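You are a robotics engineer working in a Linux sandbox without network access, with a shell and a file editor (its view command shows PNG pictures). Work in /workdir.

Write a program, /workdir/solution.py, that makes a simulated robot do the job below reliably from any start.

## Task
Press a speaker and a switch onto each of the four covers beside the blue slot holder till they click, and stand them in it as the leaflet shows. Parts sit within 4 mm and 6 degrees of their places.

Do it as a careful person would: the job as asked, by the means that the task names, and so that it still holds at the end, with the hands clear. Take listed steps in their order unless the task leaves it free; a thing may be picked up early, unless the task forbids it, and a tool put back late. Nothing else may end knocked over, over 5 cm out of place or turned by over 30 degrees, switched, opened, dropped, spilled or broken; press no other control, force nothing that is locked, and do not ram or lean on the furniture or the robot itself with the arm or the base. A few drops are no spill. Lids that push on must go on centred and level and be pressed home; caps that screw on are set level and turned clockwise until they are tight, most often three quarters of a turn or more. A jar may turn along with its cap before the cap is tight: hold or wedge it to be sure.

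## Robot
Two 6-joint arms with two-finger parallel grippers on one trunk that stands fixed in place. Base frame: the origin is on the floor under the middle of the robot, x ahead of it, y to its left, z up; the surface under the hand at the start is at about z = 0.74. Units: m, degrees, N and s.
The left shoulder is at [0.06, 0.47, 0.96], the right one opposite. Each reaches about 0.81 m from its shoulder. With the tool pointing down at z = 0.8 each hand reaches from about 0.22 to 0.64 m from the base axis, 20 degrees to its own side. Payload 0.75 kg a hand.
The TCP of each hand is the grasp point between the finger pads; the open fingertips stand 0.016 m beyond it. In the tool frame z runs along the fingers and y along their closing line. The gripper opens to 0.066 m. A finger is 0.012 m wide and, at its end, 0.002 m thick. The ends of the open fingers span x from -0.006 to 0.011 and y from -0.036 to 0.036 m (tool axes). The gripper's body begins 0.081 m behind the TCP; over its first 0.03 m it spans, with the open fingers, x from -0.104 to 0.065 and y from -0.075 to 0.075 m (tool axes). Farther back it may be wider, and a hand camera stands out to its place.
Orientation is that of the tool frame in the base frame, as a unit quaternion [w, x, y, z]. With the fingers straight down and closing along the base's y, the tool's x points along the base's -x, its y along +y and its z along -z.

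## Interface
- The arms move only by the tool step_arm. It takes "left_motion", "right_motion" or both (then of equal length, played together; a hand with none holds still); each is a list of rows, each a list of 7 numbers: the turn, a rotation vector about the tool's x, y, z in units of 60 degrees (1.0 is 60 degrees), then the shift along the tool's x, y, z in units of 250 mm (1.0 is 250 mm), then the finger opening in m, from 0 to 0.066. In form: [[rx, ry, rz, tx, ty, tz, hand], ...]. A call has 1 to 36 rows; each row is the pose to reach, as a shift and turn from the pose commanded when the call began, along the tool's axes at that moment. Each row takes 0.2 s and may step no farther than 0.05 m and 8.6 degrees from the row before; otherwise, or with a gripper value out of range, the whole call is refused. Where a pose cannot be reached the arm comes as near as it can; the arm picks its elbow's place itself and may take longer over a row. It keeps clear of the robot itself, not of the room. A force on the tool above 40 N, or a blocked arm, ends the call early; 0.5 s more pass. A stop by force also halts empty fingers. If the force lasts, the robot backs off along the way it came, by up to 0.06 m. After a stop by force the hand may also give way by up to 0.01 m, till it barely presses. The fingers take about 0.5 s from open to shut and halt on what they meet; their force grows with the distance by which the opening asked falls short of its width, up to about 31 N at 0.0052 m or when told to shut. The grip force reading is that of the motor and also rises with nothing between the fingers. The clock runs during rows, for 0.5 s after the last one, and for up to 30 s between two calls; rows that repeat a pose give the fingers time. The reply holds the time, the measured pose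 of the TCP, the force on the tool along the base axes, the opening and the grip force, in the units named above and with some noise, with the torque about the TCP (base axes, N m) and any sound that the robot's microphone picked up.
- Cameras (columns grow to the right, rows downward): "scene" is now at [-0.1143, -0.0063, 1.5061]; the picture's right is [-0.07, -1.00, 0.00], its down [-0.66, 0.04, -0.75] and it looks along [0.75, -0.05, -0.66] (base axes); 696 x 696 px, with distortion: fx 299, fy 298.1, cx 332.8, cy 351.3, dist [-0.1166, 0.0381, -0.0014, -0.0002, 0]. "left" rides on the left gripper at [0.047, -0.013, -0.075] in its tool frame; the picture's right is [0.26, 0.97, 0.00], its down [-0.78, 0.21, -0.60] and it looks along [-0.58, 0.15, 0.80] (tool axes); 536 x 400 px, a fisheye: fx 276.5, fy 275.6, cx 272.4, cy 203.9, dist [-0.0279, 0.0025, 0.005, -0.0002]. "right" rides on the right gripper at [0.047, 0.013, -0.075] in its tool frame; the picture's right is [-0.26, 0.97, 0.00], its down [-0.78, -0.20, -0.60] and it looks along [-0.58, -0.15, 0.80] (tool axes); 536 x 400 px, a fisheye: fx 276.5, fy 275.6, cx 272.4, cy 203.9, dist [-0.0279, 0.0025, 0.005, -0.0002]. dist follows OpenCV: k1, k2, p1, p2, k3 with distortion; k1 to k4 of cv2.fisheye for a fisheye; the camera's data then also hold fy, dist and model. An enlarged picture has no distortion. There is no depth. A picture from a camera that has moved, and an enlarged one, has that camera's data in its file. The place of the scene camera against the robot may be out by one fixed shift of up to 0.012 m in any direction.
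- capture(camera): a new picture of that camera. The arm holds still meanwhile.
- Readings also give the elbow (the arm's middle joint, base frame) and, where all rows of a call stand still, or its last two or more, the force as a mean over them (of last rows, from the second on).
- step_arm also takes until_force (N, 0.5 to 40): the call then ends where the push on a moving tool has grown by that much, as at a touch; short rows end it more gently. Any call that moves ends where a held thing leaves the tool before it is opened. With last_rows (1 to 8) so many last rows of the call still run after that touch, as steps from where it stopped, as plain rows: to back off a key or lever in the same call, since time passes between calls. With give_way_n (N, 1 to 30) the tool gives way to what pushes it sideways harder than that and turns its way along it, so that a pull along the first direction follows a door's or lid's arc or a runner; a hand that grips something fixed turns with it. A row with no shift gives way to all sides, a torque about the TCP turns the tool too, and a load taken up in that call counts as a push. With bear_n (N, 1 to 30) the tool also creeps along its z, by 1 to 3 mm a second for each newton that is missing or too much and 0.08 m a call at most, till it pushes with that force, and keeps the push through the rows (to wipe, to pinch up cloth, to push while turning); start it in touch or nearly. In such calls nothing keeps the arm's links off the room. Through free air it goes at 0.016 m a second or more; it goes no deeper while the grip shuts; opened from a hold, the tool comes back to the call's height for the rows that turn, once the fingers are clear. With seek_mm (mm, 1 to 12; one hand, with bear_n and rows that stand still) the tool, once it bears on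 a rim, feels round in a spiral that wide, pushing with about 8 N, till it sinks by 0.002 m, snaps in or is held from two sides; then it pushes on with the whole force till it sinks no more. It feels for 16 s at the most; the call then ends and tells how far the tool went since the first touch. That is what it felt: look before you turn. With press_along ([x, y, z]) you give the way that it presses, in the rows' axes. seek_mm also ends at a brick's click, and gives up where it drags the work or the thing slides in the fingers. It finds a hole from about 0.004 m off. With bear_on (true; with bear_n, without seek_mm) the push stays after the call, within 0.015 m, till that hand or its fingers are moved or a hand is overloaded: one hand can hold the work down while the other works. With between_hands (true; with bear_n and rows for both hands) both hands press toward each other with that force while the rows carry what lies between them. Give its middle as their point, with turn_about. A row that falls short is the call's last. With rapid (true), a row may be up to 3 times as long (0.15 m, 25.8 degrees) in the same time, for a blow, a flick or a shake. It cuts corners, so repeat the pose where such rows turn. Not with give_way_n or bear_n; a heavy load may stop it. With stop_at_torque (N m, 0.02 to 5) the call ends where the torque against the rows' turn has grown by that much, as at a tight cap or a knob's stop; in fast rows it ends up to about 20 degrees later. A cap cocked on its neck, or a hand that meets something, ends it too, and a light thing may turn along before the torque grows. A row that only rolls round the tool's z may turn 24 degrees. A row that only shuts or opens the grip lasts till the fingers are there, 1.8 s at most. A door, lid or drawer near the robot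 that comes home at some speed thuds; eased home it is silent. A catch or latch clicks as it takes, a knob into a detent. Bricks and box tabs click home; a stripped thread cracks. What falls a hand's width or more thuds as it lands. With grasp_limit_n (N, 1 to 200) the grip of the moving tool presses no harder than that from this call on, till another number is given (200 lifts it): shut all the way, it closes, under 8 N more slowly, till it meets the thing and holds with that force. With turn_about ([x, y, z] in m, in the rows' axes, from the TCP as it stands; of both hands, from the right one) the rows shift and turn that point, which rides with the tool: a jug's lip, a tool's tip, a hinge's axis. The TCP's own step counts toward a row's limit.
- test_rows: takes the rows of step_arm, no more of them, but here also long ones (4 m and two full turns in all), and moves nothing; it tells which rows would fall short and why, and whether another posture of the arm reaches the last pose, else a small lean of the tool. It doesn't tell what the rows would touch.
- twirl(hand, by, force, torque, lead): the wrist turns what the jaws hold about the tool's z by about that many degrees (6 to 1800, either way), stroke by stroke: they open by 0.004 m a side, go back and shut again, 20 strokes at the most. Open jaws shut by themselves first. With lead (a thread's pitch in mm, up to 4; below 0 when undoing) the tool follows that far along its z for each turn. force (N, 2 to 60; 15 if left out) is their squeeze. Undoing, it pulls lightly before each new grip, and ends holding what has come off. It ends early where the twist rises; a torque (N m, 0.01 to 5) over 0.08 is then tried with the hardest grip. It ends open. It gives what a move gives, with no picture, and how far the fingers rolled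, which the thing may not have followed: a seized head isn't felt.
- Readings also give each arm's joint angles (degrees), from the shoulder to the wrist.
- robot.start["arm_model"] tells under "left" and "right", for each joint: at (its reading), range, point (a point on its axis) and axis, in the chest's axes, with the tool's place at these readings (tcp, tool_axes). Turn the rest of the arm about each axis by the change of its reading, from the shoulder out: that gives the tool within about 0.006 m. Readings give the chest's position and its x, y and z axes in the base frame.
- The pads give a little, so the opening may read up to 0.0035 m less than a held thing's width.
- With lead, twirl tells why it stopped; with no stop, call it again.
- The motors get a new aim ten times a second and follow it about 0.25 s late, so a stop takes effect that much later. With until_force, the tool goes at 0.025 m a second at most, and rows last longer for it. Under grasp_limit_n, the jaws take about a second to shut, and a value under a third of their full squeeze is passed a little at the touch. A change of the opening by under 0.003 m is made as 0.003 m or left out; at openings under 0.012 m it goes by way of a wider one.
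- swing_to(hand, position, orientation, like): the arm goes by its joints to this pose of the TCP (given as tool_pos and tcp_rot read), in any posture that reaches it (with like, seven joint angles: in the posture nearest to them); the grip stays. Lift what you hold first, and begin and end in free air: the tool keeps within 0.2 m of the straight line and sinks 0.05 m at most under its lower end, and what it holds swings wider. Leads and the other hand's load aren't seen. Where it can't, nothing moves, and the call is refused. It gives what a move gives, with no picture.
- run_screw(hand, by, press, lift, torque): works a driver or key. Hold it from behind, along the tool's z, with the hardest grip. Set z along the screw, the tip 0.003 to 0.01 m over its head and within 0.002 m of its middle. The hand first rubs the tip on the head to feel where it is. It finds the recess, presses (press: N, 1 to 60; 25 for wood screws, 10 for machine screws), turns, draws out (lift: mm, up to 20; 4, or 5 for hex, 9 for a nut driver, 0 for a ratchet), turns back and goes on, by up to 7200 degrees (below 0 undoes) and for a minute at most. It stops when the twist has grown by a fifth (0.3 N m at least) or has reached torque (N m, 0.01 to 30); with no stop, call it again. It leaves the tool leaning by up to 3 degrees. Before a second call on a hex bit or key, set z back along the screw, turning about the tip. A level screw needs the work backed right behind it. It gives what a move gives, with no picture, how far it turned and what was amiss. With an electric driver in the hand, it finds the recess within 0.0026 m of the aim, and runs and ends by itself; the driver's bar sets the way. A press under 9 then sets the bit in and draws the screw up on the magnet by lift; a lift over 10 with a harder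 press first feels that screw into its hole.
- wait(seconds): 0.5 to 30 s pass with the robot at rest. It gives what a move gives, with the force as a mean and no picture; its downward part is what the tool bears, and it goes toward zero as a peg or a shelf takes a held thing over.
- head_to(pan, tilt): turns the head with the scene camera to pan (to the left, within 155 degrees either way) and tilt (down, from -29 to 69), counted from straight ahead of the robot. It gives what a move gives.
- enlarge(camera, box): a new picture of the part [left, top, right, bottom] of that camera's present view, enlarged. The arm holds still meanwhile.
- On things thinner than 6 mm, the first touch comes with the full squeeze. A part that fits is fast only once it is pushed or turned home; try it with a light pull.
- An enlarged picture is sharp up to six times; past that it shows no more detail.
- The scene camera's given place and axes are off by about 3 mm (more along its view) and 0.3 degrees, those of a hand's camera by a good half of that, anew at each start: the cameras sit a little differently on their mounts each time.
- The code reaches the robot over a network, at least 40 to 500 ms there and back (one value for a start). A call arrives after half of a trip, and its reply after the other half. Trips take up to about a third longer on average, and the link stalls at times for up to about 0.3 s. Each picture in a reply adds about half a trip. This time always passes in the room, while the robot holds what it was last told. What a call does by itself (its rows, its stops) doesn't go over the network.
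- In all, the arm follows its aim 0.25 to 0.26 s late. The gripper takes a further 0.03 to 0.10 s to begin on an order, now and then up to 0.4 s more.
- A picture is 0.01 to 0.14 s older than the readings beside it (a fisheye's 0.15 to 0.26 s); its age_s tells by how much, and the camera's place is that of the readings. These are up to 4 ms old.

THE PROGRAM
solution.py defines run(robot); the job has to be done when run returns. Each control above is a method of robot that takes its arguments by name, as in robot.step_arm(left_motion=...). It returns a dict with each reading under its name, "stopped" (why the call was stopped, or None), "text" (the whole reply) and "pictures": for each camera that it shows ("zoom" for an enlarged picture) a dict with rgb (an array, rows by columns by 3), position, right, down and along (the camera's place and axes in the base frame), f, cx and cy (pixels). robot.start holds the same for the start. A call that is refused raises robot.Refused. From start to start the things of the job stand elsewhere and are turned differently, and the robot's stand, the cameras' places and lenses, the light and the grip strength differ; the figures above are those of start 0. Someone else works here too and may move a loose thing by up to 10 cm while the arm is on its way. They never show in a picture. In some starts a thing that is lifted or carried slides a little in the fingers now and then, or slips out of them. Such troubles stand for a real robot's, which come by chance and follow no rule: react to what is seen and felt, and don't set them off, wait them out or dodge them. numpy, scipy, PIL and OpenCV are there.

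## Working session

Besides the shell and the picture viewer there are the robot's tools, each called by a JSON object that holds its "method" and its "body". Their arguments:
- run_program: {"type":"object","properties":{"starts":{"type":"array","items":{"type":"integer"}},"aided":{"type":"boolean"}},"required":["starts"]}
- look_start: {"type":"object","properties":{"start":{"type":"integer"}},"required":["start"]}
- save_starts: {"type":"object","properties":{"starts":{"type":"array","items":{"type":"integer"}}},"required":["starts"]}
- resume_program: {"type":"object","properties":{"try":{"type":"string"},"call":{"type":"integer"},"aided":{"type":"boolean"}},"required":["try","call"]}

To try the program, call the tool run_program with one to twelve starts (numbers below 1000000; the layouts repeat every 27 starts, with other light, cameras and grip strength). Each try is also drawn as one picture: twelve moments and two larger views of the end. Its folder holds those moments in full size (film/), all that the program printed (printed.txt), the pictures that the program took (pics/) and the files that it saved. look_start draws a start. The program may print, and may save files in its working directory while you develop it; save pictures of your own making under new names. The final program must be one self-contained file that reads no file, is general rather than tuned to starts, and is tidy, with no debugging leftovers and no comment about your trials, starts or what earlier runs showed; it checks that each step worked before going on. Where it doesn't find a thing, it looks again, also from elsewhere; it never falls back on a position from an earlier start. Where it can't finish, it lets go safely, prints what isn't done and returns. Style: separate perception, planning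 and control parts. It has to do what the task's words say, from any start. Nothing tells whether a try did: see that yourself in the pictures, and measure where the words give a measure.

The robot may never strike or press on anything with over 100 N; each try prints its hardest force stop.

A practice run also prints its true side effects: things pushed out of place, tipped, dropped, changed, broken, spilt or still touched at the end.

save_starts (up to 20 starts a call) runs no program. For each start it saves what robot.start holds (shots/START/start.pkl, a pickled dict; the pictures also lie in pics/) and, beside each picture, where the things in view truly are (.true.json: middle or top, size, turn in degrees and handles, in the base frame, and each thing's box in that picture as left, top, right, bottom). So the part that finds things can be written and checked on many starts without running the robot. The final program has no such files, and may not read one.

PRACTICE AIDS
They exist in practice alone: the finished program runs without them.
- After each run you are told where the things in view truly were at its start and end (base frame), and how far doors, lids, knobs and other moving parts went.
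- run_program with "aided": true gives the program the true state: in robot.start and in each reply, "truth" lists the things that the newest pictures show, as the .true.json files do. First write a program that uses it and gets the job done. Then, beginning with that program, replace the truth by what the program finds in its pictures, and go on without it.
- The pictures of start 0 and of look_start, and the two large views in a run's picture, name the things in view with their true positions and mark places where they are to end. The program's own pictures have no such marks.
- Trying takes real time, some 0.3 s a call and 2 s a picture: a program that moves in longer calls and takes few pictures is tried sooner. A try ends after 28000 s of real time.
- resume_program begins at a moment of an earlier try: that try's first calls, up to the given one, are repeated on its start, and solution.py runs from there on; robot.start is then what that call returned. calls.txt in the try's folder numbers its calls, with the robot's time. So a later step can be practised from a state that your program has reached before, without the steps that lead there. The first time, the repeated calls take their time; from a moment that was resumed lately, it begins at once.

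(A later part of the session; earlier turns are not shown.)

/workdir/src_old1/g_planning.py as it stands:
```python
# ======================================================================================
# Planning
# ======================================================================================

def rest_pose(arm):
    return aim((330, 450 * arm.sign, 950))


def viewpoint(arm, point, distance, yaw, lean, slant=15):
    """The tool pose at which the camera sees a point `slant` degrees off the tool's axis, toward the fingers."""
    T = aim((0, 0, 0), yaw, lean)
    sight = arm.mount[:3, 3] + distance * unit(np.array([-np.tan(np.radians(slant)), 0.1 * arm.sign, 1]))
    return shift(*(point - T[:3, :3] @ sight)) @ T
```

```bash
cd /workdir; cat src/g_planning.py
```

```text
# ======================================================================================
# Planning: grasps, places and routes. Costs are in rough units of bother, infinite where it can't be done.
# ======================================================================================

class Grasp:
    """A way to hold a thing: the tool's pose T in its frame, the opening before and the reading after."""

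    def __init__(self, tips, opening, width, cost=0.0):
        self.T, self.opening, self.width, self.cost = tips @ shift(*-TIP), opening, width, cost


# A cover is held across its batteries, a speaker by its magnet. A switch is fitted while held by its sides; as it
# lies on one of them, a first hand takes it by the ends of its flange.
COVER_GRASPS = [Grasp(shift(-16, 47, 4.8 + abs(lean) / 15) @ turn(y=lean) @ turn(z=a) @ DOWN, 54, 34.4, abs(lean) / 25)
                for lean in (0, 12, -12, 23, -23, 33, -33) for a in (0, 180)]
TIGHT_GRASPS = [Grasp(shift(x=x) @ grasp.T @ shift(*TIP), 43, grasp.width, grasp.cost + 2 + abs(x) / 12)
                for x in (0, 14, -14) for grasp in COVER_GRASPS]
SPEAKER_GRASPS = [Grasp(shift(z=3.6) @ turn(z=a) @ DOWN, 19, 13.1, abs(wrap(a - 90)) / 200)
                  for a in (90, 65, 115, -90, -65, -115)]
FITTING_GRASPS = [Grasp(shift(z=2.3) @ turn(x=lean) @ turn(z=a) @ DOWN, 20, 6.0, abs(lean) / 8)
                  for lean in (0, 15, -15) for a in (90, -90)]
SIDE_GRASPS = [Grasp(shift(z=3.5) @ turn(x=roll) @ turn(z=a) @ DOWN @ shift(z=2), opening, 6.0, cost)
               for roll in range(-180, 180, 20) for a in (90, -90) for opening, cost in ((20, 0.5), (13, 1.5))]
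END_GRASPS = [Grasp(shift(z=0.3 + off) @ turn(y=roll) @ turn(x=skew) @ turn(z=a) @ DOWN @ shift(z=depth), opening, 26.5,
                    abs(skew) / 5 + (2.2 - depth) ** 2 + (35 - opening) / 3 + abs(off) / 3)
              for roll in range(-180, 180, 10) for skew in (0, 12, -12) for a in (0, 180)
              for depth in (2.2, 1.4, 0.4) for opening, off in ((35, 0), (32, 0), (35, 2.5), (35, -2.5))]
ACROSS_GRASPS = [Grasp(shift(0, -1.5, 3) @ turn(y=side) @ turn(x=lean) @ turn(z=a) @ DOWN @ shift(z=depth), 21, 13.8,
                       1 + (2.2 - depth)) for side in (90, -90) for lean in (0, 15, -15, 30, -30)
                 for a in (90, -90) for depth in (2.2, 1.0)]

HOVER = 45.0
DRAG_OPENING = 24.0
SLIDES = np.array([flat(x, y, 5 * yaw, 0) for x, y, yaw in itertools.product((0, -1, 1, -2, 2), repeat=3)])
TRUNK = Solid([(1, 0, 0), (0, 0, 1), (0.7, 0, 0.7)], (190, 840, 721))
HAND_CORNERS = np.array([(x, s * y, z) for x in (-104, 65) for s in (1, -1) for y, z in ((75, -81), (40, -170))])


def cheapest(options):
    """The option, a tuple that begins with its cost, that costs least; None where none can be done."""
    return min((option for option in options if option[0] < np.inf), key=lambda option: option[0], default=None)


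def tilt(T):
    return angle_between(T[:3, 2], -UP)


def strain(arm, *poses):
    """How awkward the worst of these poses is for the arm, which has to pass straight from each to the next."""
    worst, q = 0.0, None
    for T in poses:
        before, q = q, arm.posture(T)
        if q is None or before is not None and np.abs(q - before).max() > 170:
            return np.inf
        shortfalls = np.maximum(0, (52 - q[2], 2.5 * (44 - q[2]), 30 - q[4], 20 - arm.chain.room(q),
                                    5 - TRUNK.distance(apply(T, HAND_CORNERS)).min()))
        worst = max(worst, np.sum((shortfalls / 10) ** 2) + abs(q[5]) / 500)
    return worst


class Workspace:
    """Judges poses of the hands among the things on the table, leaving out those `without`."""

    def __init__(self, scene, *without):
        self.holder, relief = scene.fixed[0].T, scene.relief(*without)
        self.margins = [relief.widened(by) for by in (1, 3, 8)]

    def crowding(self, T, *openings):
        """How near the hand at this pose comes to things, at any of the openings."""
        points = apply(T, np.vstack([hand_points(round(opening)) for opening in openings]))
        near, fair, wide = (relief.clearance(points) < 0.3 for relief in self.margins)
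        return np.inf if near else 2.0 * fair + 0.4 * wide

    def cost(self, arm, T, grasp):
        """Of coming down to a thing at the pose T and gripping it."""
        tool = T @ grasp.T
        if tilt(tool) > 50:
            return np.inf
        cost = grasp.cost + strain(arm, tool, shift(z=HOVER + 25) @ tool) + (tilt(tool) / 30) ** 2
        return cost if cost == np.inf else cost + self.crowding(tool, grasp.opening, grasp.width + 2)

    def fallen_cost(self, arm, T, grasp):
        """The same for a cover that has fallen on other things."""
        poses = [T @ shift(z=back) @ grasp.T for back in (20, 0, HOVER + 20)]
        cost = grasp.cost + strain(arm, *poses, shift(z=HOVER) @ poses[0], shift(z=HOVER) @ poses[1])
        return cost if cost == np.inf else cost + self.crowding(poses[0], grasp.opening)

    def cover_holds(self, arms, T):
        """The cost, the arm and the grasp of each way to take hold of a cover at the pose T."""
        cost, grasps = (self.cost, COVER_GRASPS) if lies_flat(T) else (self.fallen_cost, COVER_GRASPS + TIGHT_GRASPS)
        holds = [(cost(arm, T, grasp), arm, grasp) for arm in arms for grasp in grasps]
        return [hold for hold in holds if hold[0] < np.inf]

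    def room(self, arm, q):
        """The height of the arm and its load over what lies near beneath."""
        points = [hand_points(round(max(arm.opening, arm.asked_opening)))]
        if arm.held:
            points += [apply(inv(arm.grasp), hull) for hull in HULLS[arm.held.kind]]
        T, _, joints = arm.chain.joints(q + arm.offsets)
        forearm = np.linspace(joints[2], joints[4], 12) - 55 * UP
        return self.margins[-1].clearance(apply(arm.base, np.vstack([apply(T, np.vstack(points)), forearm])))

    def route(self, arm, goal):
        """Postures that lead through free air to the posture `goal`: up, across and down."""
        def raised(q, height, drawn_in):
            q = q.copy()
            while arm.place(q)[2, 3] < height and q[1] > -40 and q[2] < 160:
                q += (0, -1.5, drawn_in, 0, 0, 0)
            return q

        def least_room(way):
            return min(self.room(arm, q) for a, b in zip(way, way[1:])
                       for q in np.linspace(a, b, 2 + int(np.abs(b - a).max() / 4)))

        wanted, tried = min(30.0, self.room(arm, arm.q), self.room(arm, goal)) - 3, []
        for height, drawn_in in itertools.product((0, 820, 860, 900, 950, 1000, 1070), (0.0, 0.8)):
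            way = [arm.q, raised(arm.q, height, drawn_in), raised(goal, height, drawn_in), goal]
            tried.append((least_room(way), way[1:]))
            if tried[-1][0] >= wanted:
                break
        room, way = max(tried, key=lambda option: option[0])
        if room < min(wanted, 5):
            raise Trouble(f"there is no free way for the {arm.side} arm")
        return way


def viewpoint(arm, point, distance, yaw, lean, slant=15):
    """The tool pose at which the camera sees a point `slant` degrees off the tool's axis, toward the fingers."""
    T = aim((0, 0, 0), yaw, lean)
    sight = arm.mount[:3, 3] + distance * unit(np.array([-np.tan(np.radians(slant)), 0.1 * arm.sign, 1]))
    return shift(*(point - T[:3, :3] @ sight)) @ T


def plan_far_look(arm, point, roll, lean):
    """A posture for a look at a whole cover, as near to the roll and lean wished as the arm's reach allows."""
    poses = [viewpoint(arm, point, 250 + 40 * k, arm.bearing(point) + arm.sign * roll * 0.7 ** k, lean + 7 * k)
             for k in range(4)]
    return next((arm.posture(T) for T in poses if strain(arm, T) < 3), None)


def plan_hover(arm, T, point):
    """A tool pose over the pose T, moved along its x as far as it can be to look down on a point."""
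    along = unit(T[:3, 0] * (1, 1, 0))
    by = (point - apply(T, (-5, 0, 0))) @ along * along
    poses = [shift(*share * by + HOVER * UP) @ T for share in (1, 0.7, 0.4)]
    return next((T for T in poses if strain(arm, T) < 4), shift(z=HOVER) @ T)


def plan_close_look(space, arm, point, roll):
    """The posture nearest to the one wished for a close look at a point of the table."""
    options = []
    for more_roll, lean, farther in itertools.product((0, 20, -20, 45, -45), (0, 10, 20, 30), (0, 25, 60)):
        yaw = arm.bearing(point) + arm.sign * (roll + more_roll)
        q = arm.posture(viewpoint(arm, point, 140 + farther, yaw, lean, 20))
        if q is not None and space.room(arm, q) > 12:
            options.append((abs(more_roll) + 2 * abs(lean) + farther, q))
            if options[-1][0] == 0:
                break
    if not options:
        raise Trouble(f"the {arm.side} hand cannot come near {point.round()}")
    return cheapest(options)[1]


def plan_side_looks(space, arm, T):
    """Postures from which the knob under a switch at the pose T shows, the best first."""
    options = []
    for side, skew, lean in itertools.product((0, 180), (0, 18, -18), (25, 33, 17)):
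        tool = viewpoint(arm, apply(T, SWITCH_MIDDLE), 150, yaw_of(T) + side + skew, lean, 20)
        cost = strain(arm, tool) + abs(skew) / 10 + abs(lean - 25) / 5
        if cost < np.inf and space.room(arm, arm.posture(tool)) > 8:
            options.append((cost, arm.posture(tool)))
    return sorted(options, key=lambda option: option[0])


# ---- covers

def entry(stand, grasp):
    """The tool's poses from before a slot over its front lip, to its taller back wall, and down along that."""
    steps = ((48, 40), (38, 18), (27, 12), (26, -3), (14, -2), (2, -1))
    return [stand @ shift(0, up, out) @ grasp for up, out in steps]


def raising(holder, grasp):
    """The tool's poses between which a cover is raised from nearly flat to upright, low in front of the holder."""
    return [holder @ shift(0, -145, 70) @ turn(x=20) @ grasp, entry(holder @ STANDS[-1], grasp)[0]]


def plan_standing(space, arm, T, stand):
    """The cost and the grasp for taking a cover from the pose T to its stand."""
    return cheapest((cost + strain(arm, *raising(space.holder, grasp.T), *entry(stand, grasp.T)[::5]), grasp)
                    for cost, _, grasp in space.cover_holds([arm], T))


def plan_carrying(space, holds, target):
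    """The cost, the arm and the grasp, out of these holds on a cover, for laying it down at the target."""
    return cheapest((cost + space.cost(arm, target, grasp), arm, grasp) for cost, arm, grasp in holds)


def plan_fitting(arm, seat, grasps):
    """The cost and the grasp, out of these, with which the arm can bring a part down to its seat."""
    return cheapest((grasp.cost + strain(arm, seat @ grasp.T, shift(z=HOVER) @ seat @ grasp.T), grasp)
                    for grasp in grasps) or (np.inf, None)


def bench_cost(space, arms, T, stand, missing):
    """Of fitting the missing parts to a cover at the pose T and then standing it, if need be from another place."""
    standing = plan_standing(space, arms[0], T, stand)
    cost = min(standing[0] if standing else np.inf, 9 if missing else np.inf)
    if "speaker" in missing:
        cost += plan_fitting(arms[0], T @ SEATS["speaker"], SPEAKER_GRASPS[::3])[0]
    if "switch" in missing:
        costs = [plan_fitting(arm, T @ SEATS["switch"], FITTING_GRASPS)[0] for arm in arms]
        cost += min(costs[0] / 2, 6) + costs[1]
    return cost


def bench_places(arms, free, missing):
    """Free poses for a cover with its grip and the seats of missing parts in reach, the likeliest first."""
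    def stretch(arm, points, easy):
        return (np.maximum(0, np.linalg.norm(points[:, :2] - arm.shoulder[:2], axis=1) - easy) / 12) ** 2

    (left, right), found = arms, []
    places = np.array([(x, y, TABLE) for x in range(260, 480, 5) for y in range(-140, 140, 5)], float)
    for yaw in range(0, 360, 10):
        speaker_seat, switch_seat, grip = (places + apply(turn(z=yaw), T[:3, 3])
                                           for T in (*SEATS.values(), COVER_GRASPS[0].T))
        cost = stretch(left, grip, 560) / 10
        if missing:
            cost += (stretch(left, speaker_seat, 560) + np.minimum(stretch(left, switch_seat, 560) / 2, 6)
                     + stretch(right, switch_seat, 560) - cost / 2)
        near = np.flatnonzero(cost < 14)
        room = free.at(places[near, None] + apply(turn(z=yaw), FOOTPRINT)).min(1)
        cost = np.where(room >= 7.5, cost[near] + np.maximum(0, 18 - room) / 4, np.inf)
        for _ in range(3):
            if cost.min(initial=np.inf) < np.inf:
                best = places[near[cost.argmin()]]
                found.append((cost.min(), flat(*best[:2], yaw)))
                cost[np.linalg.norm(places[near] - best, axis=1) < 25] = np.inf
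    return sorted(found, key=lambda place: place[0])


def in_reach(scene, arms, cover):
    return any(cost < 5 for cost, _, _ in Workspace(scene, cover).cover_holds(arms, cover.T))


def plan_bench(scene, arms, cover, stand, missing, *ignored):
    """Where to work on a cover: the cost, its pose there, and the arm and grasp that bring it, if it has to move."""
    space, options = Workspace(scene, cover, *ignored), []
    if lies_flat(cover.T):
        options.append((bench_cost(space, arms, cover.T, stand, missing) - 3, cover.T, None, None))
    holds = space.cover_holds(arms, cover.T)
    for rough, T in bench_places(arms, scene.free_room(cover, *ignored, overhang=16), missing)[:40]:
        carrying = plan_carrying(space, holds, T)
        if carrying:
            options.append((rough / 2 + carrying[0] + bench_cost(space, arms, T, stand, missing), T, *carrying[1:]))
    return cheapest(options)


def plan_aside(scene, arms, cover):
    """The cost, the pose, the arm and the grasp for putting a cover out of the way, to the right."""
    space, free = Workspace(scene, cover), scene.free_room(cover)
    targets = [flat(x, y, yaw_of(cover.T)) for x in range(300, 560, 20) for y in range(-420, -40, 20)]
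    targets = [T for T in targets if free.at(apply(T, FOOTPRINT)).min() > 12 and gap(T, cover.T)[0] > 60]
    holds = space.cover_holds(arms, cover.T)
    plans = [(T, plan_carrying(space, holds, T)) for T in targets]
    return cheapest((plan[0] + T[1, 3] / 100, T, *plan[1:]) for T, plan in plans if plan)


def plan_touch(scene, arms, cover, strokes):
    """For the cheapest of these shifts of a cover: the cost, the arm, its tool's pose on the bare plate, the shift."""
    if not strokes:
        return None
    cost, by = cheapest(strokes)
    space, touches = Workspace(scene), []
    for arm, x, y, lean, roll in itertools.product(arms, (-45, -15, 10, 28), (-60, -20, 15), (0, 10, 20, 30, 38),
                                                   (0, 25, -25)):
        spot = apply(cover.T, (x, y, PLATE + TIP_WIDTH / 2 * np.sin(np.radians(lean))))
        T = aim(spot, arm.bearing(spot) + roll, lean) @ shift(*-TIP)
        bother = strain(arm, T, shift(z=HOVER) @ T, shift(*by) @ T) + lean / 15 + np.hypot(x, y) / 60 + abs(roll) / 80
        if bother < np.inf:
            bother += 2 * space.crowding(shift(z=2 + slope(cover.T)) @ T, DRAG_OPENING) + 2 * (arm is arms[0])
            touches.append((cost + bother, arm, inv(cover.T) @ T, by))
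    return cheapest(touches)


def plan_dragging(scene, arms, cover):
    """How to draw a cover that is out of reach nearer."""
    free, right = scene.free_room(cover), arms[1]
    wrists = [apply(cover.T @ grasp.T, right.chain.wrist) for grasp in COVER_GRASPS[:10]]
    footprint, strokes = apply(cover.T, FOOTPRINT), []
    at_first = free.at(footprint).min()
    for heading in range(90, 300, 10):
        way, least = apply(turn(z=heading), (1, 0, 0)), 25.0
        for length in range(10, 200, 10):
            room = free.at(footprint + length * way).min()
            if room < min(at_first + length / 10 - 2, 9):
                break
            least = min(least, room + max(0, 40 - length) / 2)
            beyond = np.linalg.norm(wrists + length * way - right.shoulder, axis=1).min() - 555
            if length >= 30:
                strokes.append((max(0, beyond) / 8 + length / 60 + (25 - least) / 8, length * way))
    return plan_touch(scene, arms, cover, strokes)


def plan_freeing(scene, arms, cover):
    """How to draw a fallen cover away from what leaves no room for the fingers."""
    def caught(T):
        return np.sum(space.margins[0].clearance(apply(T, FOOTPRINT)[:, None]) < -4)

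    space, strokes = Workspace(scene, cover), []
    for heading, length in itertools.product(range(0, 360, 30), (25, 45, 70)):
        by = apply(turn(z=heading), (length, 0, 0))
        hold = cheapest(space.cover_holds(arms, shift(*by) @ cover.T))
        if hold:
            strokes.append((hold[0] + length / 15 + caught(shift(*by) @ cover.T) / 2, by))
    return plan_touch(scene, arms, cover, strokes)


def plan_next_cover(scene, arms, covers, stand, missing):
    """What to do next so that one of these covers comes to lie where it can be worked on: a name and its details."""
    def benches(ignored):
        plans = [(plan_bench(scene, arms, cover, stand, missing, *ignored), cover) for cover in near]
        return cheapest((plan[0], cover, *plan[1:]) for plan, cover in plans if plan) or (np.inf,)

    def in_the_way(things, T):
        room = Solid.box((*-COVER_HALF, -30), (*COVER_HALF, 30)).placed(T)
        return min(things, key=lambda thing: room.distance(np.vstack(thing.hulls())).min())

    near, loose = [cover for cover in covers if in_reach(scene, arms, cover)], scene.switches + scene.speakers
    plain = benches([])
    if plain[0] > 10:
        cleared = benches(loose)
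        if cleared[0] + 8 < plain[0]:
            return "clear", in_the_way(loose, cleared[2]), cleared[2]
    if plain[0] < np.inf:
        return "bring", *plain[1:]
    crowded = benches(loose + scene.covers)
    if crowded[0] < np.inf and scene.covers[1:]:
        other = in_the_way([cover for cover in scene.covers if cover is not crowded[1]], crowded[2])
        aside = plan_aside(scene, arms, other)
        if aside:
            return "put aside", other, *aside[1:]
    drags = [(plan_dragging(scene, arms, cover), cover) for cover in covers if cover not in near]
    drag = cheapest((plan[0], cover, *plan[1:]) for plan, cover in drags if plan)
    if not drag:
        raise Trouble("no cover can be brought to where both hands reach")
    return "drag", *drag[1:]


# ---- speakers and switches

def plan_handover(space, giver, taker, held, seat):
    """How a switch passes from the hand that holds it at the pose `held` in its frame to the one that fits it.

    Gives the cost, the switch's pose between the hands, and the taker's grasp.
    """
    apart = angle_between(held[:3, 2], -UP)
    fittings = sorted((plan_fitting(taker, seat, [grasp]) for grasp in FITTING_GRASPS), key=lambda plan: plan[0])[:2]
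    if apart < 84 or fittings[0][1] is None:
        return None
    across, options = unit(held[:3, 2] * (1, 1, 0) + (1e-6, 0, 0)), []
    upright = turn(z=-np.degrees(np.arctan2(across[1], across[0])))
    height = TABLE + 50 + max(0, apart - 105) * 1.2
    for x, y, heading, share in itertools.product((320, 370), (-25, 25), (-30, 0, 30), (0.5, 0.4, 0.6)):
        T = shift(x, y, height) @ turn(z=heading - 90 * giver.sign) @ turn(y=share * apart) @ upright
        for fitting, grasp in (plan for plan in fittings if plan[1]):
            cost = (fitting + strain(giver, T @ held, T @ held @ shift(z=-40)) + abs(share - 0.5)
                    + strain(taker, T @ grasp.T, T @ grasp.T @ shift(z=-HOVER)))
            options.append((cost + max(0, 100 - apart) / 8 + (height - TABLE - 50) / 25, T, grasp))
    for cost, T, grasp in sorted(options, key=lambda option: option[0]):
        for lift in (0, 20, 45) if cost < np.inf else ():
            hands = np.vstack([apply(T @ held, hand_points(35)), apply(T @ grasp.T, hand_points(20))])
            if space.margins[-1].clearance(hands) + lift > 15:
                return cost + lift / 25, shift(z=lift) @ T, grasp
    return None


def resting(kind, held, opening):
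    """How a small part lies, over the origin, when the hand that holds it at the pose `held` sets it down."""
    ups = [UP] if kind == "speaker" else [(1, 0, 0), (-1, 0, 0), UP]
    rest = min((turning(up, UP) for up in ups), key=lambda T: tilt(T @ held))
    rest = blend(turning((rest @ held)[:3, 2], -UP) @ rest, rest, min(1.0, 38 / max(tilt(rest @ held), 1)))
    fingers = apply(rest @ held, hand_points(round(opening)))
    return shift(z=0.8 - np.vstack([fingers] + [apply(rest, hull) for hull in HULLS[kind]])[:, 2].min()) @ rest


def plan_setting_down(scene, arms, arm, keep_free=()):
    """The cost and the pose in which to lay the small part that the arm holds on the bare mat."""
    free, space, opening = scene.free_room(arm.held), Workspace(scene, arm.held), arm.opening + 9
    rest = resting(arm.held.kind, arm.grasp, opening)
    places = np.array([(x, y, TABLE) for x in range(264, 480, 8) for y in range(-100, 330, 8)], float)
    room = free.at(places)
    for T in keep_free:
        room = np.minimum(room, Solid.box((*-COVER_HALF, -9), (*COVER_HALF, 9)).placed(T).distance(places) - 10)
    cost = np.maximum(0, 36 - room) / 6 + 5 * np.maximum(0, 17 - room) + np.abs(places[:, 1] - 100) / 100
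    for one, scale in ((arm, 4), (arms[0], 15)):
        cost += np.maximum(0, np.linalg.norm(places[:, :2] - one.shoulder[:2], axis=1) - 550) / scale
    options = []
    for k in np.argsort(cost)[:100:3]:
        for yaw in range(0, 360, 30):
            T = flat(*places[k, :2], yaw) @ rest
            bother = cost[k] + strain(arm, T @ arm.grasp, shift(z=HOVER) @ T @ arm.grasp)
            if bother < np.inf:
                options.append((bother + min(30, space.crowding(shift(z=2) @ T @ arm.grasp, opening)), T))
    return cheapest(options)


def like_failed(T, failed):
    """What it costs more to try a pose of the tool like those that have failed."""
    return 3 * sum(alike(T, other, (10, 20)) for other in failed)


def part_grasps(kind, T):
    """The grasps from above on a small part at the pose T."""
    grasps = SPEAKER_GRASPS if kind == "speaker" else FITTING_GRASPS + SIDE_GRASPS + END_GRASPS + ACROSS_GRASPS
    return [grasp for grasp in grasps if T[2, :3] @ grasp.T[:3, 2] < -0.6]


def plan_picking(scene, arms, part, seat, failed):
    """The cost, the arm and the grasp for a small part, and what follows: to "fit", "hand over" or "set down".

    With no seat the part is only to be moved away.
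    """
    space = Workspace(scene, part)
    fitting = SPEAKER_GRASPS if part.kind == "speaker" else FITTING_GRASPS
    detour = 0 if seat is None else 8 + min(50, *(plan_fitting(arm, seat, fitting)[0] for arm in arms))
    picks = []
    for arm, grasp in itertools.product(arms, part_grasps(part.kind, part.T)):
        cost = space.cost(arm, part.T, grasp)
        if cost < np.inf:
            picks.append((cost + like_failed(part.T @ grasp.T, failed), arm, grasp))
    options = []
    for cost, arm, grasp in sorted(picks, key=lambda pick: pick[0])[:60]:
        if options and cheapest(options)[0] <= cost:
            break
        options.append((cost + detour, arm, grasp, "set down"))
        if seat is not None and grasp.width > 20:
            handover = plan_handover(space, arm, arms[arm is arms[0]], grasp.T, seat)
            options += [(cost + 1 + handover[0], arm, grasp, "hand over")] if handover else []
        elif seat is not None and grasp in fitting:
            options.append((cost + plan_fitting(arm, seat, [grasp])[0], arm, grasp, "fit"))
    return cheapest(options)




def nudged(ground, part, tool, by):
    """Where a small part slides as the shut fingers move on from the pose `tool`, and how badly it jams."""
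    points = np.vstack([np.linspace(hull, np.roll(hull, 3, 0), 5).reshape(-1, 3) for hull in part.hulls()])
    centre, effort = shift(*points.mean(0)), np.array([np.hypot(*gap(np.eye(4), T) * np.array([1, 0.12])) for T in SLIDES])
    T, fingers = centre, [solid.placed(tool) for solid in finger_solids(0)]
    for share in np.linspace(0, 1, 11):
        slid = apply_each(T @ SLIDES, apply(inv(centre), points))
        inside = np.max([-solid.distance(slid - share * by).min(1) for solid in fingers], 0)
        jam = 4 * np.maximum(0, inside + 0.5) + (ground.clearance(slid[..., None, :]) < -1).sum(1)
        best = np.argmin(jam + effort / 2)
        T = T @ SLIDES[best]
    return T @ inv(centre) @ part.T, jam[best]


def plan_nudge(scene, arms, part, failed):
    """For a small part that leaves no room for the fingers: the cost, the arm, where it puts its shut fingertips
    (as a grasp) and their stroke."""
    space, whole, ground, options = Workspace(scene, part), Workspace(scene), scene.relief(part), []
    hull, table = np.vstack(part.hulls()), scene.free_room(level=np.inf)
    for heading, off, length in itertools.product(range(0, 360, 20), (0, 9, -9), (8, 16)):
        frame, strokes = flat(*hull.mean(0)[:2], heading, hull[:, 2].min() + 2.5), []
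        for yaw in (90, 180, 270):
            tips = [frame @ aim((-back, off, 0), yaw) for back in range(27)]
            free = next((k for k in range(26) if whole.crowding(tips[k] @ shift(*-TIP), 0) < np.inf), 0)
            grasp, by = Grasp(inv(part.T) @ tips[free + 1], 0, 0), (length + 2) * frame[:3, 0]
            poses = [shift(*share * by) @ part.T @ grasp.T for share in (0, 0.5, 1)]
            cost = sum(space.crowding(T, 0) for T in poses) / 2 + like_failed(poses[0], failed) if free else np.inf
            strokes += [(cost + strain(arm, *poses[::2]), arm, grasp, by) for arm in arms if cost < np.inf]
        if stroke := cheapest(strokes):
            T, jam = nudged(ground, part, part.T @ stroke[2].T, stroke[3])
            holds = [grasp.cost + space.crowding(T @ grasp.T, grasp.opening) for grasp in part_grasps(part.kind, T)[::3]]
            options.append((stroke[0] + jam + min([12, *holds]) + max(0, 15 - table.at(T[:3, 3])), *stroke[1:]))
    return cheapest(options)
```

```bash
cd /workdir; cat src/d_finding.py src/d_scene.py
```

```text
# ======================================================================================
# Perception, part 3: finding the things in a picture.
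# ======================================================================================

def slack(across, turning, height=0.01, tilt=0.01):
    """How far a thing that lies on the table may be from its guessed pose."""
    return (across, across, height, tilt, tilt, turning)


def levelled(T, eye, z=TABLE):
    """The pose T slid along the line of sight to the height z and laid flat."""
    return flat(*cast(eye, T[:3, 3], z)[:2], yaw_of(T), z)


def slope(T):
    return angle_between(T[:3, 2], UP)


def lies_flat(T):
    return slope(T) < 2.5 and T[2, 3] < TABLE + 5


def tint(rgb, a, b):
    return (rgb[..., a] - rgb[..., b]) / (rgb[..., a] + rgb[..., b] + 10)


def off_mat(rgb):
    """1 where a colour is not green or blue, falling to 0 on the mats and the holder."""
    return np.clip((0.22 - tint(rgb, 1, 0)) / 0.12, 0, 1)


def warmth(rgb):
    """How much a colour is that of copper."""
    return np.minimum(tint(rgb, 0, 2) / 1.5, tint(rgb, 0, 1))


def patch(view, T, radius):
    """The colours within a square about the origin of the pose T."""
    across = np.linspace(-radius, radius, 9)
    return view.rectified(T, across, across).reshape(-1, 3)


class TopView:
    """Pictures laid flat on a level plane; later ones lie over earlier ones."""

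    def __init__(self, views, centre, half, z, grain):
        self.grain = grain
        xs, ys = (np.arange(c - h, c + h, grain) for c, h in zip(centre, np.broadcast_to(half, 2)))
        self.points = np.stack(np.broadcast_arrays(xs[None, :], ys[:, None], z), -1)
        self.rgb, self.seen = np.zeros(self.points.shape, np.float32), np.zeros(self.points.shape[:2], bool)
        for view in views:
            seen = view.shows(self.points.reshape(-1, 3)).reshape(self.seen.shape)
            self.rgb[seen] = view.rectified(shift(z=z), xs, ys)[seen]
            self.seen |= seen

    def darkness(self):
        """1 where the colour may be that of a cover, falling to 0 on the mats and on all that is brighter."""
        bare, value = off_mat(self.rgb), brightness(self.rgb)[..., 0]
        mat = self.seen & (bare < 0.5)
        return bare * np.clip(2.6 - 1.5 * value / (np.median(value[mat]) if mat.any() else 100), 0, 1)

    def rectangles(self, inside, outside, half, count):
        """The best places for a rectangle filled with the `inside` map and bordered by the `outside` map."""
        inside, outside = (np.where(self.seen, m, 0.5).astype(np.float32) for m in (inside, outside))
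        across = self.grain * np.arange(-(n := int((np.hypot(*half) + 12) / self.grain)), n + 1)
        grid = np.stack(np.meshgrid(across, across), -1)
        yaws, scores = np.arange(0, 180, 4), []
        for yaw in yaws:
            beyond = (np.abs(grid @ turn(z=yaw)[:2, :2]) - half).max(-1)
            masks = (beyond < 0, (beyond < 0) & (beyond > -10), (beyond > 0) & (beyond < 10))
            scores.append(sum(cv2.filter2D(m, -1, np.float32(mask / mask.sum()), borderType=cv2.BORDER_CONSTANT)
                              for m, mask in zip((inside, inside, outside), masks)) / 3)
        best, which, found = np.max(scores, 0), np.argmax(scores, 0), []
        for _ in range(count):
            at = np.unravel_index(best.argmax(), best.shape)
            found.append((float(best[at]), flat(*self.points[at][:2], yaws[which[at]])))
            best[np.linalg.norm(self.points - self.points[at], axis=-1) < 1.6 * min(half)] = 0
        return found


def reaches(view, point, widest):
    """Shrinking widths of edge searches in pixels, the first one `widest` mm at that point."""
    first = max(3.0, widest * view.f[0] / np.linalg.norm(point - view.eye))
    return np.geomspace(first, 2.0, 3 + int(np.log2(first)))


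def spun(T, angles, axis=UP, centre=(0, 0, 0)):
    """The pose T turned by each of the angles about an axis through a centre, both in its own frame."""
    return [T @ shift(*centre) @ pose(rot(a * np.asarray(axis))) @ inv(shift(*centre)) for a in angles]


def locate(view, model, guesses, room, reach, grain, channel=colour):
    """Fits a model that may lie `reach` mm from one of the guesses; `grain` is in mm."""
    edges = EdgeMap(view, grain * view.f[0] / np.linalg.norm(guesses[0][:3, 3] - view.eye), channel)
    _, T, guess = max(((*edges.slide(model, guess, reach), guess) for guess in guesses), key=lambda found: found[0])
    sight = inv(guess)[:3, :3] @ (T[:3, 3] - view.eye)
    along = np.square(room[:3])
    back = apply(inv(guess), T[:3, 3]) @ (sight / along) / (sight @ (sight / along))
    T = shift(*back * (view.eye - T[:3, 3])) @ T
    return Fit([view], model, T, room, reaches(view, T[:3, 3], 3 * grain))


def battery_end_shows(view, T):
    """How plainly the battery terminals and the switch's slot lie where this pose has them."""
    spots = [brightness(patch(view, T @ shift(*p), 3.5)) for p in COVER_TERMINALS]
    return (np.mean([np.log((s.max() + 5) / (np.median(s) + 5)) for s in spots])
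            + np.max(1 - off_mat(patch(view, T @ shift(*COVER_SLOT, 1), 3))) / 2)


def find_covers(view, centre, half, count, tilt=0.3):
    top, found = TopView([view], centre, half, TABLE + PLATE, 3.0), []
    for score, T in top.rectangles(top.darkness(), 1 - off_mat(top.rgb), COVER_HALF, count):
        if score > 0.68:
            fits = [Fit([view], lying_cover, T @ turn(z=a), slack(8, 4, 8, tilt), reaches(view, T[:3, 3], 9))
                    for a in (0, 180)]
            fit = max(fits, key=lambda f: battery_end_shows(view, f.T))
            if fit.share > 0.5 and fit.hits > 40:
                found.append(fit)
    return found


def find_holder(view):
    """Finds the blue holder by its white label."""
    blue = np.uint8((tint(view.rgb, 2, 1) > 0.15) & (tint(view.rgb, 2, 0) > 0.25))
    count, labels, stats, middles = cv2.connectedComponentsWithStats(blue)
    if count < 2:
        return None
    biggest = 1 + stats[1:, cv2.CC_STAT_AREA].argmax()
    hull = cv2.fillConvexPoly(np.zeros_like(blue), cv2.convexHull(cv2.findNonZero(np.uint8(labels == biggest))), 1)
    white = np.uint8(hull & (view.rgb[..., 0] > 0.8 * np.median(view.rgb[labels == biggest][:, 2])))
    count, labels, stats, _ = cv2.connectedComponentsWithStats(white)
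    if count < 2:
        return None
    label = view.on_level(np.argwhere(labels == 1 + stats[1:, cv2.CC_STAT_AREA].argmax())[:, ::-1], TABLE + HOLDER_TOP)
    along = np.linalg.svd(label - label.mean(0), full_matrices=False)[2][0]
    T = flat(*label.mean(0)[:2], np.degrees(np.arctan2(along[1], along[0])))
    if apply(inv(T), view.on_level(middles[biggest], TABLE + 20))[1] < 0:
        T = T @ turn(z=180)
    return fit_holder(view, T @ shift(y=-HOLDER_LABEL[1]), slack(5, 4, 8, 0.3), 8)


def fit_holder(view, guess, room, reach):
    rough = locate(view, holder_outline, spun(guess, (-3, 0, 3)), room, reach, 1.5, blueness)
    fit = Fit([view], HOLDER, rough.T, room, (2, 2))
    return fit if rough.share > 0.5 and fit.share > 0.45 else None


def fit_cover(view, guess, room, reach):
    fit = locate(view, lying_cover, spun(guess, range(-9, 10, 3)), room, reach, 1.5, greenness)
    return fit if fit.share > (0.55 if alike(fit.T, guess, (4, 2)) else 0.68) and fit.hits > 40 else None


def find_boards(view, centre, half):
    top = TopView([view], centre, half, TABLE + BOARD_TOP, 2.0)
    bare, value = off_mat(top.rgb), brightness(top.rgb)[..., 0]
    white = bare * np.clip(4 * value / np.percentile(value[top.seen], 97) - 1.8, 0, 1)
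    fits = [Fit([view], BOARD, T @ turn(z=a), slack(4, 3), reaches(view, T[:3, 3], 4))
            for score, T in top.rectangles(white, 1 - bare, BOARD_HALF, 2) if score > 0.65 for a in (0, 180)]
    return [fit for fit in sorted(fits, key=lambda f: f.hits)[-1:] if fit.share > 0.3]


def turned_to_tab(view, T):
    """The pose T of a speaker, turned to where the picture shows its copper tab."""
    angles = np.arange(0, 360, 4)
    ring = np.array([[apply(T @ turn(z=a), SPEAKER_TAB + (x, y, 0)) for x in (-3.5, -2, 2, 3.5) for y in (-0.6, 0.6)]
                     for a in angles])
    redness = tint(view.colours(view.pixels(ring)), 0, 1).mean(1)
    return T @ turn(z=angles[gaussian_filter1d(redness, 2, mode="wrap").argmax()])


def fit_speaker(view, guess, room, reach):
    T = turned_to_tab(view, locate(view, speaker, [guess], room, reach, 0.4).T)
    fit = Fit([view], speaker, T, room, reaches(view, T[:3, 3], 1.2))
    return fit if fit.share > 0.3 else None


def fit_switch(view, T, room, reach, axes, turned):
    """A switch that may have slid from the pose T, and turned by so many degrees about these axes of its own."""
    def refined(guess):
        return Fit([view], switch, guess, room, reaches(view, T[:3, 3], 0.8))

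    edges, best = EdgeMap(view, 0.4 * view.f[0] / np.linalg.norm(T[:3, 3] - view.eye)), refined(T)
    deeper = [shift(*by * unit(T[:3, 3] - view.eye)) for by in (0, -3, 3)]
    for angles in (range(-turned, turned + 1, 4), range(-turned // 3, turned // 3 + 1, 2), (-2, 0, 2)):
        if best.share > 0.7:
            break
        guesses = [edges.slide(switch, D @ guess, reach) for D in deeper
                   for axis in axes for guess in spun(best.T, angles, axis, SWITCH_MIDDLE)]
        guesses.sort(key=lambda guess: -guess[0] * len(switch(apply(inv(guess[1]), view.eye))[0][0]) ** 0.5)
        rival = max((refined(guess) for _, guess in guesses[:8]), key=lambda fit: fit.hits)
        best = rival if rival.hits > 1.04 * best.hits else best
    return best if best.share > 0.42 and best.hits > 55 else None


def fit_raised_cover(view, T, kinds, axis, centre):
    """A cover with these parts that may have slid across its y from the pose T, and turned about an axis."""
    model = functools.partial(raised_cover, kinds=kinds)
    poses = np.array([turned @ shift(x, 0, z) for turned in spun(T, np.arange(-21, 22, 1.5), axis, centre)
                      for x in np.arange(-12, 13, 1.5) for z in np.arange(-6, 7, 1.5)])
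    edges = EdgeMap(view, 1.5 * view.f[0] / np.linalg.norm(T[:3, 3] - view.eye), strongest_colour)
    guesses = unlike(poses[np.argsort(-edges.agreement(model, T, poses))[:200]], 4, (3.5, 3.5))
    fit = max((Fit([view], model, guess, (3, 1.5, 2, 1.5, 3, 1.5), (8, 5, 3, 2, 2)) for guess in [T] + guesses),
              key=lambda fit: fit.hits)
    return fit if fit.share > 0.45 and fit.hits > 30 else None


def fit_fallen_cover(views, guesses, kinds, play):
    """A cover with these parts near one of the guessed poses, at whatever slope."""
    model = functools.partial(raised_cover, kinds=kinds)
    fit = max((Fit(views, model, T, (3,) * 6, (8, 5, 3, 2), play) for T in guesses), key=lambda fit: fit.hits)
    return fit if fit.share > 0.33 and fit.hits > 45 else None


def fit_seated_parts(view, T):
    """The pose of a cover near the pose T, as its speaker and switch show it from afar."""
    fit = locate(view, seated_parts, [T], (3, 3, 1, 0.5, 0.5, 1), 12, 0.8)
    return fit if fit.share > 0.3 else None


def crossing(eyes, points):
    """The point nearest to the lines of sight from the eyes through the points."""
    across = [np.eye(3) - np.outer(d, d) for d in unit(np.array(points) - eyes)]
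    return np.linalg.solve(sum(across), sum(m @ eye for m, eye in zip(across, eyes)))


def knob_shows(views, T):
    """How plainly the black knob lies where this pose of a switch has it, and not at its slot's other end."""
    evidence = 0.0
    for view in views:
        ends = []
        for side in (1, -1):
            points = SWITCH_KNOB * (1, side, 1) + 0.9 * (2 * Shape.CORNERS - 1)
            seen = ~np.any([s.hides(apply(inv(T), view.eye), points) for s in SWITCH.solids[:3]], 0)
            rgb = view.colours(view.pixels(apply(T, points)))
            pallor = np.log(rgb.max(1) + 10) + 4 * np.abs(tint(rgb, 1, 0))
            ends.append((pallor @ seen / max(seen.sum(), 1), seen.mean()))
        evidence += (ends[1][0] - ends[0][0]) * min(ends[0][1], ends[1][1])
    return evidence


class SwitchFinder:
    def __init__(self):
        self.templates = Templates(switch, SWITCH_MIDDLE, 16, 0.6)

    def find(self, views, point, reach):
        """The switch within `reach` mm of the point, however it lies, from two views."""
        eyes = np.array([view.eye for view in views])
        maps = [EdgeMap(view, 0.5 * view.f[0] / np.linalg.norm(point - view.eye)) for view in views]
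        guesses = []
        for view in views:
            for T in self.templates.search(view, point, reach, 30):
                (a, A), (b, B) = (edges.slide(switch, T, 1 if edges.view is view else 5) for edges in maps)
                middle = crossing(eyes, [apply(A, SWITCH_MIDDLE), apply(B, SWITCH_MIDDLE)])
                guesses.append((a + b, shift(*middle - apply(T, SWITCH_MIDDLE)) @ T))
        guesses.sort(key=lambda guess: -guess[0])
        best = self.best(views, [T for _, T in guesses[:6]])
        best = self.best(views, spun(best.T, (-20, -10, 0, 10, 20), (0, 1, 0), SWITCH_MIDDLE))
        return self.refine(views, max((best.T, best.T @ turn(z=180)), key=lambda T: knob_shows(views, T)))

    def best(self, views, guesses):
        return max((self.refine(views, T) for T in guesses), key=lambda fit: fit.share * fit.hits ** 0.5)

    @staticmethod
    def refine(views, guess):
        per_mm = views[0].f[0] / np.linalg.norm(guess[:3, 3] - views[0].eye)
        widths = np.r_[1.3, 1.0, 0.7, 0.5, 0.35, 0.3] * per_mm
        return Fit(views, switch, guess, (2, 2, 2, 12, 12, 12), widths, 0.3 * per_mm)


# ======================================================================================
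# Perception, part 4: the table as a whole.
# ======================================================================================

class Thing:
    def __init__(self, kind, T):
        self.kind, self.T = kind, T

    @property
    def at(self):
        return self.T[:3, 3]

    def hulls(self):
        return [apply(self.T, hull) for hull in HULLS[self.kind]]


class Relief:
    """The height over the table of what lies on it, on a grid of 1 mm."""

    def __init__(self, origin, heights, beyond=100.0):
        self.origin, self.heights, self.beyond = origin, heights, beyond

    def cells(self, points):
        return np.int32(np.round(points[..., :2] - self.origin))

    def add(self, things):
        for hull in sorted((hull for thing in things for hull in thing.hulls()), key=lambda hull: hull[:, 2].max()):
            low, high = np.maximum(self.cells(hull.min(0)), 0), np.maximum(self.cells(hull.max(0)) + 1, 0)
            part = self.heights[low[1]:high[1], low[0]:high[0]]
            if part.size:
                mask = cv2.fillConvexPoly(np.zeros(part.shape, np.uint8), cv2.convexHull(self.cells(hull) - low), 1)
                np.maximum(part, mask * np.float32(hull[:, 2].max() - TABLE), out=part)
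        return self

    def at(self, points):
        x, y = np.moveaxis(self.cells(points), -1, 0)
        rows, columns = self.heights.shape
        heights = self.heights[np.clip(y, 0, rows - 1), np.clip(x, 0, columns - 1)]
        return np.where((y < 0) | (y >= rows), np.maximum(heights, self.beyond), heights)

    def clearance(self, points):
        return (points[..., 2] - TABLE - self.at(points)).min(-1)

    def widened(self, by):
        return Relief(self.origin, cv2.dilate(self.heights, disc(by)))

    def landing(self, eye, point, height):
        """Where the line of sight through the point comes down to `height` over what lies there."""
        line = eye + (point - eye) * ((np.arange(TABLE + 30, TABLE, -0.5) - eye[2]) / (point[2] - eye[2]))[:, None]
        return line[np.argmax(line[:, 2] <= TABLE + self.at(line) + height)]


def disc(radius):
    return cv2.getStructuringElement(cv2.MORPH_ELLIPSE, (2 * radius + 1, 2 * radius + 1))


def magnet_spots(whiteness):
    """How much whiter each spot of a top view is than all of a speaker's rim around it."""
    rim = [np.roll(whiteness, np.int32(np.round(p[1::-1])), (0, 1)) for p in circle((1.5, 0, 0), 9.3, 16)[0]]
    return cv2.GaussianBlur(whiteness, (0, 0), 3) - np.max(rim, 0)


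class Scene:
    """The things on the table, from a wide picture of the covers and a closer one of the parts board."""
    CLUTTER, LEVEL = 25.0, TABLE + 8

    def __init__(self, wide, close, holder, standing):
        self.eye = close.eye
        self.fixed = [Thing("holder", holder)] + [Thing("cover", holder @ T) for T in STANDS[:standing]]
        centre = apply(holder, (220, -60, 0))
        self.covers = [Thing("cover", levelled(fit.T, wide.eye)) for fit in find_covers(wide, centre, 340, 7)]
        self.boards = [Thing("board", fit.T) for fit in find_boards(close, apply(holder, (0, -180, 0)), 220)]
        top = self.from_above([wide, close])
        self.origin = top.points[0, 0, :2]
        self.green = np.uint8(top.seen & (off_mat(cv2.GaussianBlur(top.rgb, (0, 0), 1)) < 0.5))
        behind_edge = np.maximum.accumulate(cv2.morphologyEx(self.green, cv2.MORPH_OPEN, disc(2)), 1)
        self.table = cv2.morphologyEx(behind_edge, cv2.MORPH_CLOSE, np.ones((201, 1), np.uint8)) > 0
        self.speakers, self.switches = self.find_parts(close, top)
        self.clutter = self.find_clutter(top)

    def from_above(self, views):
        return TopView(views, self.fixed[0].at[:2] + (-70, -150), (310, 450), self.LEVEL, 1.0)

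    def add_view(self, view, point):
        """Adds the things that a picture from elsewhere shows round a point."""
        def add(known, found, apart):
            known += [new for new in found if all(np.linalg.norm(new.at - old.at) > apart for old in known)]

        add(self.covers, [Thing("cover", levelled(fit.T, view.eye)) for fit in find_covers(view, point, 200, 4)], 60)
        top = self.from_above([view])
        for known, found in zip((self.speakers, self.switches), self.find_parts(view, top)):
            add(known, found, 15)
        self.clutter = self.find_clutter(top)

    @property
    def things(self):
        return self.fixed + self.covers + self.boards + self.speakers + self.switches

    def parts(self, kind):
        return self.speakers if kind == "speaker" else self.switches

    def claim(self, last, kinds):
        """Lists the cover that lies nearest to the place `last`; parts of these kinds on its seats count as its own."""
        near = sorted((cover for cover in self.covers if np.linalg.norm((cover.at - last)[:2]) < 115),
                      key=lambda cover: np.linalg.norm(cover.at - last))[:1]
        for kind, cover in itertools.product(kinds, near):
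            self.parts(kind)[:] = [part for part in self.parts(kind)
                                   if np.linalg.norm(apply(inv(cover.T @ SEATS[kind]), part.at)[:2]) > 14]
        return near

    def relief(self, *without):
        return Relief(self.origin, self.clutter.copy()).add([t for t in self.things if t not in without])

    def free_room(self, *without, overhang=0, level=0.0):
        """How far each place is from the nearest edge or thing higher than `level`, laid out like a relief."""
        free = (self.relief(*without).heights <= level) & (self.table | np.roll(self.table, -overhang, 1))
        distances = cv2.distanceTransform(np.pad(np.uint8(free)[1:-1, 1:-1], 1), cv2.DIST_L2, 5)
        return Relief(self.origin, distances, 0.0)

    def bare(self, things):
        return Relief(self.origin, np.zeros(self.table.shape, np.float32)).add(things)

    def settle(self, part, views):
        """Sets the board right by close views of a part, and raises the part out of what it lies on."""
        for board in self.boards:
            fit = Fit(views, BOARD, board.T, slack(2, 1, 1.5), reaches(views[0], part.at, 4), 3.0)
            if fit.hits > 12 and fit.share > 0.3:
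                board.T = flat(*fit.T[:2, 3], yaw_of(fit.T))
        ground = Relief(self.origin, cv2.erode(self.bare(self.covers + self.boards).heights, disc(3)))
        part.T = shift(z=np.clip(-ground.clearance(np.vstack(part.hulls())), 0, 4)) @ part.T

    def white(self, view):
        """The colour of white in a picture."""
        spots = [board.T @ shift(x, -10, BOARD_TOP) for board in self.boards for x in (-66, -36, 0, 36, 66)]
        whites = [np.percentile(patch(view, T, 8), 70, axis=0) for T in spots if view.shows(T[None, :3, 3])[0]]
        return np.median(whites, 0) if whites else np.percentile(view.rgb, 98, axis=(0, 1))

    def find_parts(self, view, top):
        """Speakers show as a bright magnet in a dark green ring, and switches by their copper."""
        ground, eye = self.bare(self.covers + self.boards), view.eye
        rgb = cv2.GaussianBlur(top.rgb, (0, 0), 1) * np.float32(200 / self.white(view))
        magnets = magnet_spots(rgb.min(-1) / 200)
        peaks = (magnets == cv2.dilate(magnets, disc(10))) & (magnets > 0.2) & self.table
        spots = [ground.landing(eye, p, SPEAKER_HEIGHT) for p in top.points[peaks] if self.in_the_open(p, eye)]
        speakers = [Thing("speaker", turned_to_tab(view, shift(*p - SPEAKER_HEIGHT * UP))) for p in spots]
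        copper = np.uint8((warmth(rgb + 25) > 0.02) & self.table & ~(cv2.dilate(np.uint8(peaks), disc(15)) > 0))
        count, labels, stats, _ = cv2.connectedComponentsWithStats(cv2.morphologyEx(copper, cv2.MORPH_CLOSE, disc(2)))
        glints = [top.points[labels == k].mean(0) for k in range(1, count)
                  if stats[k, cv2.CC_STAT_AREA] >= 40 and stats[k, 2:4].max() <= 45]
        filled = Relief(self.origin, cv2.morphologyEx(ground.heights, cv2.MORPH_CLOSE, disc(3)))
        glints = [filled.landing(eye, p, 5.0) for p in glints if self.in_the_open(p, eye)]
        return speakers, [Thing("glint", shift(*p)) for p in glints]

    def in_the_open(self, point, eye):
        """Whether a point of the top view lies short of the leaflets and isn't hidden by the holder's load."""
        holder = self.fixed[0].T
        standing = [Solid.box((-70, -75, -5), (70, 80, 25)).placed(thing.T) for thing in self.fixed[1:]]
        x, y, _ = apply(inv(holder), point)
        return -240 < x < 420 and y < (190 if x > 80 else -92) and not any(s.hides(eye, point) for s in standing)

    def painted(self, hulls):
        """A map of the places that the hulls lie over."""
        mask = np.zeros_like(self.green)
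        for hull in hulls:
            cv2.fillConvexPoly(mask, cv2.convexHull(np.int32(hull[:, :2] - self.origin)), 1)
        return mask

    def find_clutter(self, top):
        """Heights assumed for all that is neither mat nor a known thing, the leaflets behind included."""
        hulls = [hull for thing in self.things for hull in thing.hulls()]
        known = self.painted(np.vstack([hull, cast(self.eye, hull, self.LEVEL)]) for hull in hulls)
        unknown = np.uint8(self.table & (self.green == 0) & (cv2.dilate(known, disc(6)) == 0))
        heights = self.CLUTTER * np.float32(cv2.morphologyEx(unknown, cv2.MORPH_OPEN, disc(5)))
        heights[apply(inv(self.fixed[0].T), top.points)[..., 1] > 228] = 300
        return heights


class Clues:
    """What one picture tells of a cover at any pose: a dark area with a border round it and four bright beads."""
    BORDER = rounded_outline(COVER_HALF, 9.0, 8.0)

    def __init__(self, scene, view, known):
        top, self.scene, self.eye = scene.from_above([view]), scene, view.eye
        taken = scene.painted(cast(view.eye, hull, scene.LEVEL) for cover in known for hull in cover.hulls())
        dark, rgb = np.float32(top.darkness()), np.log(cv2.GaussianBlur(top.rgb, (0, 0), 0.7) + 10)
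        area = np.minimum((2 * dark - 1) * (top.seen & scene.table), 1 - cv2.dilate(taken, disc(3)))
        spots = np.clip(2 * cv2.morphologyEx(rgb.min(-1), cv2.MORPH_TOPHAT, disc(4)) - 0.3, 0, 1)
        self.area, self.spots = cv2.GaussianBlur(area, (0, 0), 3), spots * top.seen * cv2.blur(dark, (11, 11))
        self.light = np.where(top.seen, rgb.max(-1), np.nan)

    def merit(self, poses, blur):
        def shown(layer, points):
            return Relief(self.scene.origin, layer, 0.0).at(cast(self.eye, apply_each(poses, points), self.scene.LEVEL))

        outward = blur * np.cross(self.BORDER[1], UP)
        rise = np.nan_to_num(shown(self.light, self.BORDER[0] + outward) - shown(self.light, self.BORDER[0] - outward))
        border = 0.6 * np.clip(rise / 0.5, 0, 1) + 0.4 * np.clip(np.abs(rise) / 0.12, 0, 1)
        spots = cv2.GaussianBlur(cv2.dilate(self.spots, disc(int(0.8 * blur))), (0, 0), blur / 2)
        turned = (unit(self.eye - poses[:, :3, 3]) * poses[:, :3, 2]).sum(1)
        area = np.abs(turned) * shown(self.area, COVER_FACE).mean(1)
        return border.mean(1) + 0.7 * (area + (turned > 0) * shown(spots, COVER_TERMINALS).mean(1))


def find_fallen_cover(scene, cover, views, point, kinds):
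    """Finds where a cover with these parts has come to lie round the point, at whatever slope."""
    clues = [Clues(scene, view, [c for c in scene.fixed[1:] + scene.covers if c is not cover]) for view in views]
    tilts = [(0, 0)] + [(by * x, by * y) for by in (25, 60) for x, y in ((1, 0), (-1, 0), (0, 1), (0, -1))]
    poses = np.array([flat(point[0] + x, point[1] + y, 0, TABLE + 45) @ turn(*tilted) @ turn(z=yaw) for tilted in tilts
                      for yaw in range(0, 360, 30) for x in range(-120, 121, 24) for y in range(-120, 121, 24)])
    chance = np.random.default_rng(0)
    for spread in (24, 20, 16, 12, 12, 9, 9, 7, 7, 5, 5, 4, 3, 3, 2):
        height = apply_each(poses, Clues.BORDER[0])[..., 2].min(1) - TABLE
        merit = np.mean([clue.merit(poses, max(1.5, spread / 1.5)) for clue in clues], 0)
        merit -= np.maximum(0, np.abs(height - 22) - 22) / 140
        best = np.array(unlike(poses[np.argsort(-merit)[:400]], 24, (max(spread, 5),) * 2))
        poses = np.vstack([best, best @ turn(z=180), scattered(best, spread, 58, chance)])
    for view in views:
        view.screens += [solid.placed(scene.fixed[0].T) for solid in HOLDER.solids[2:]]
    return fit_fallen_cover(views, best[:4], kinds, 1.5)
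```

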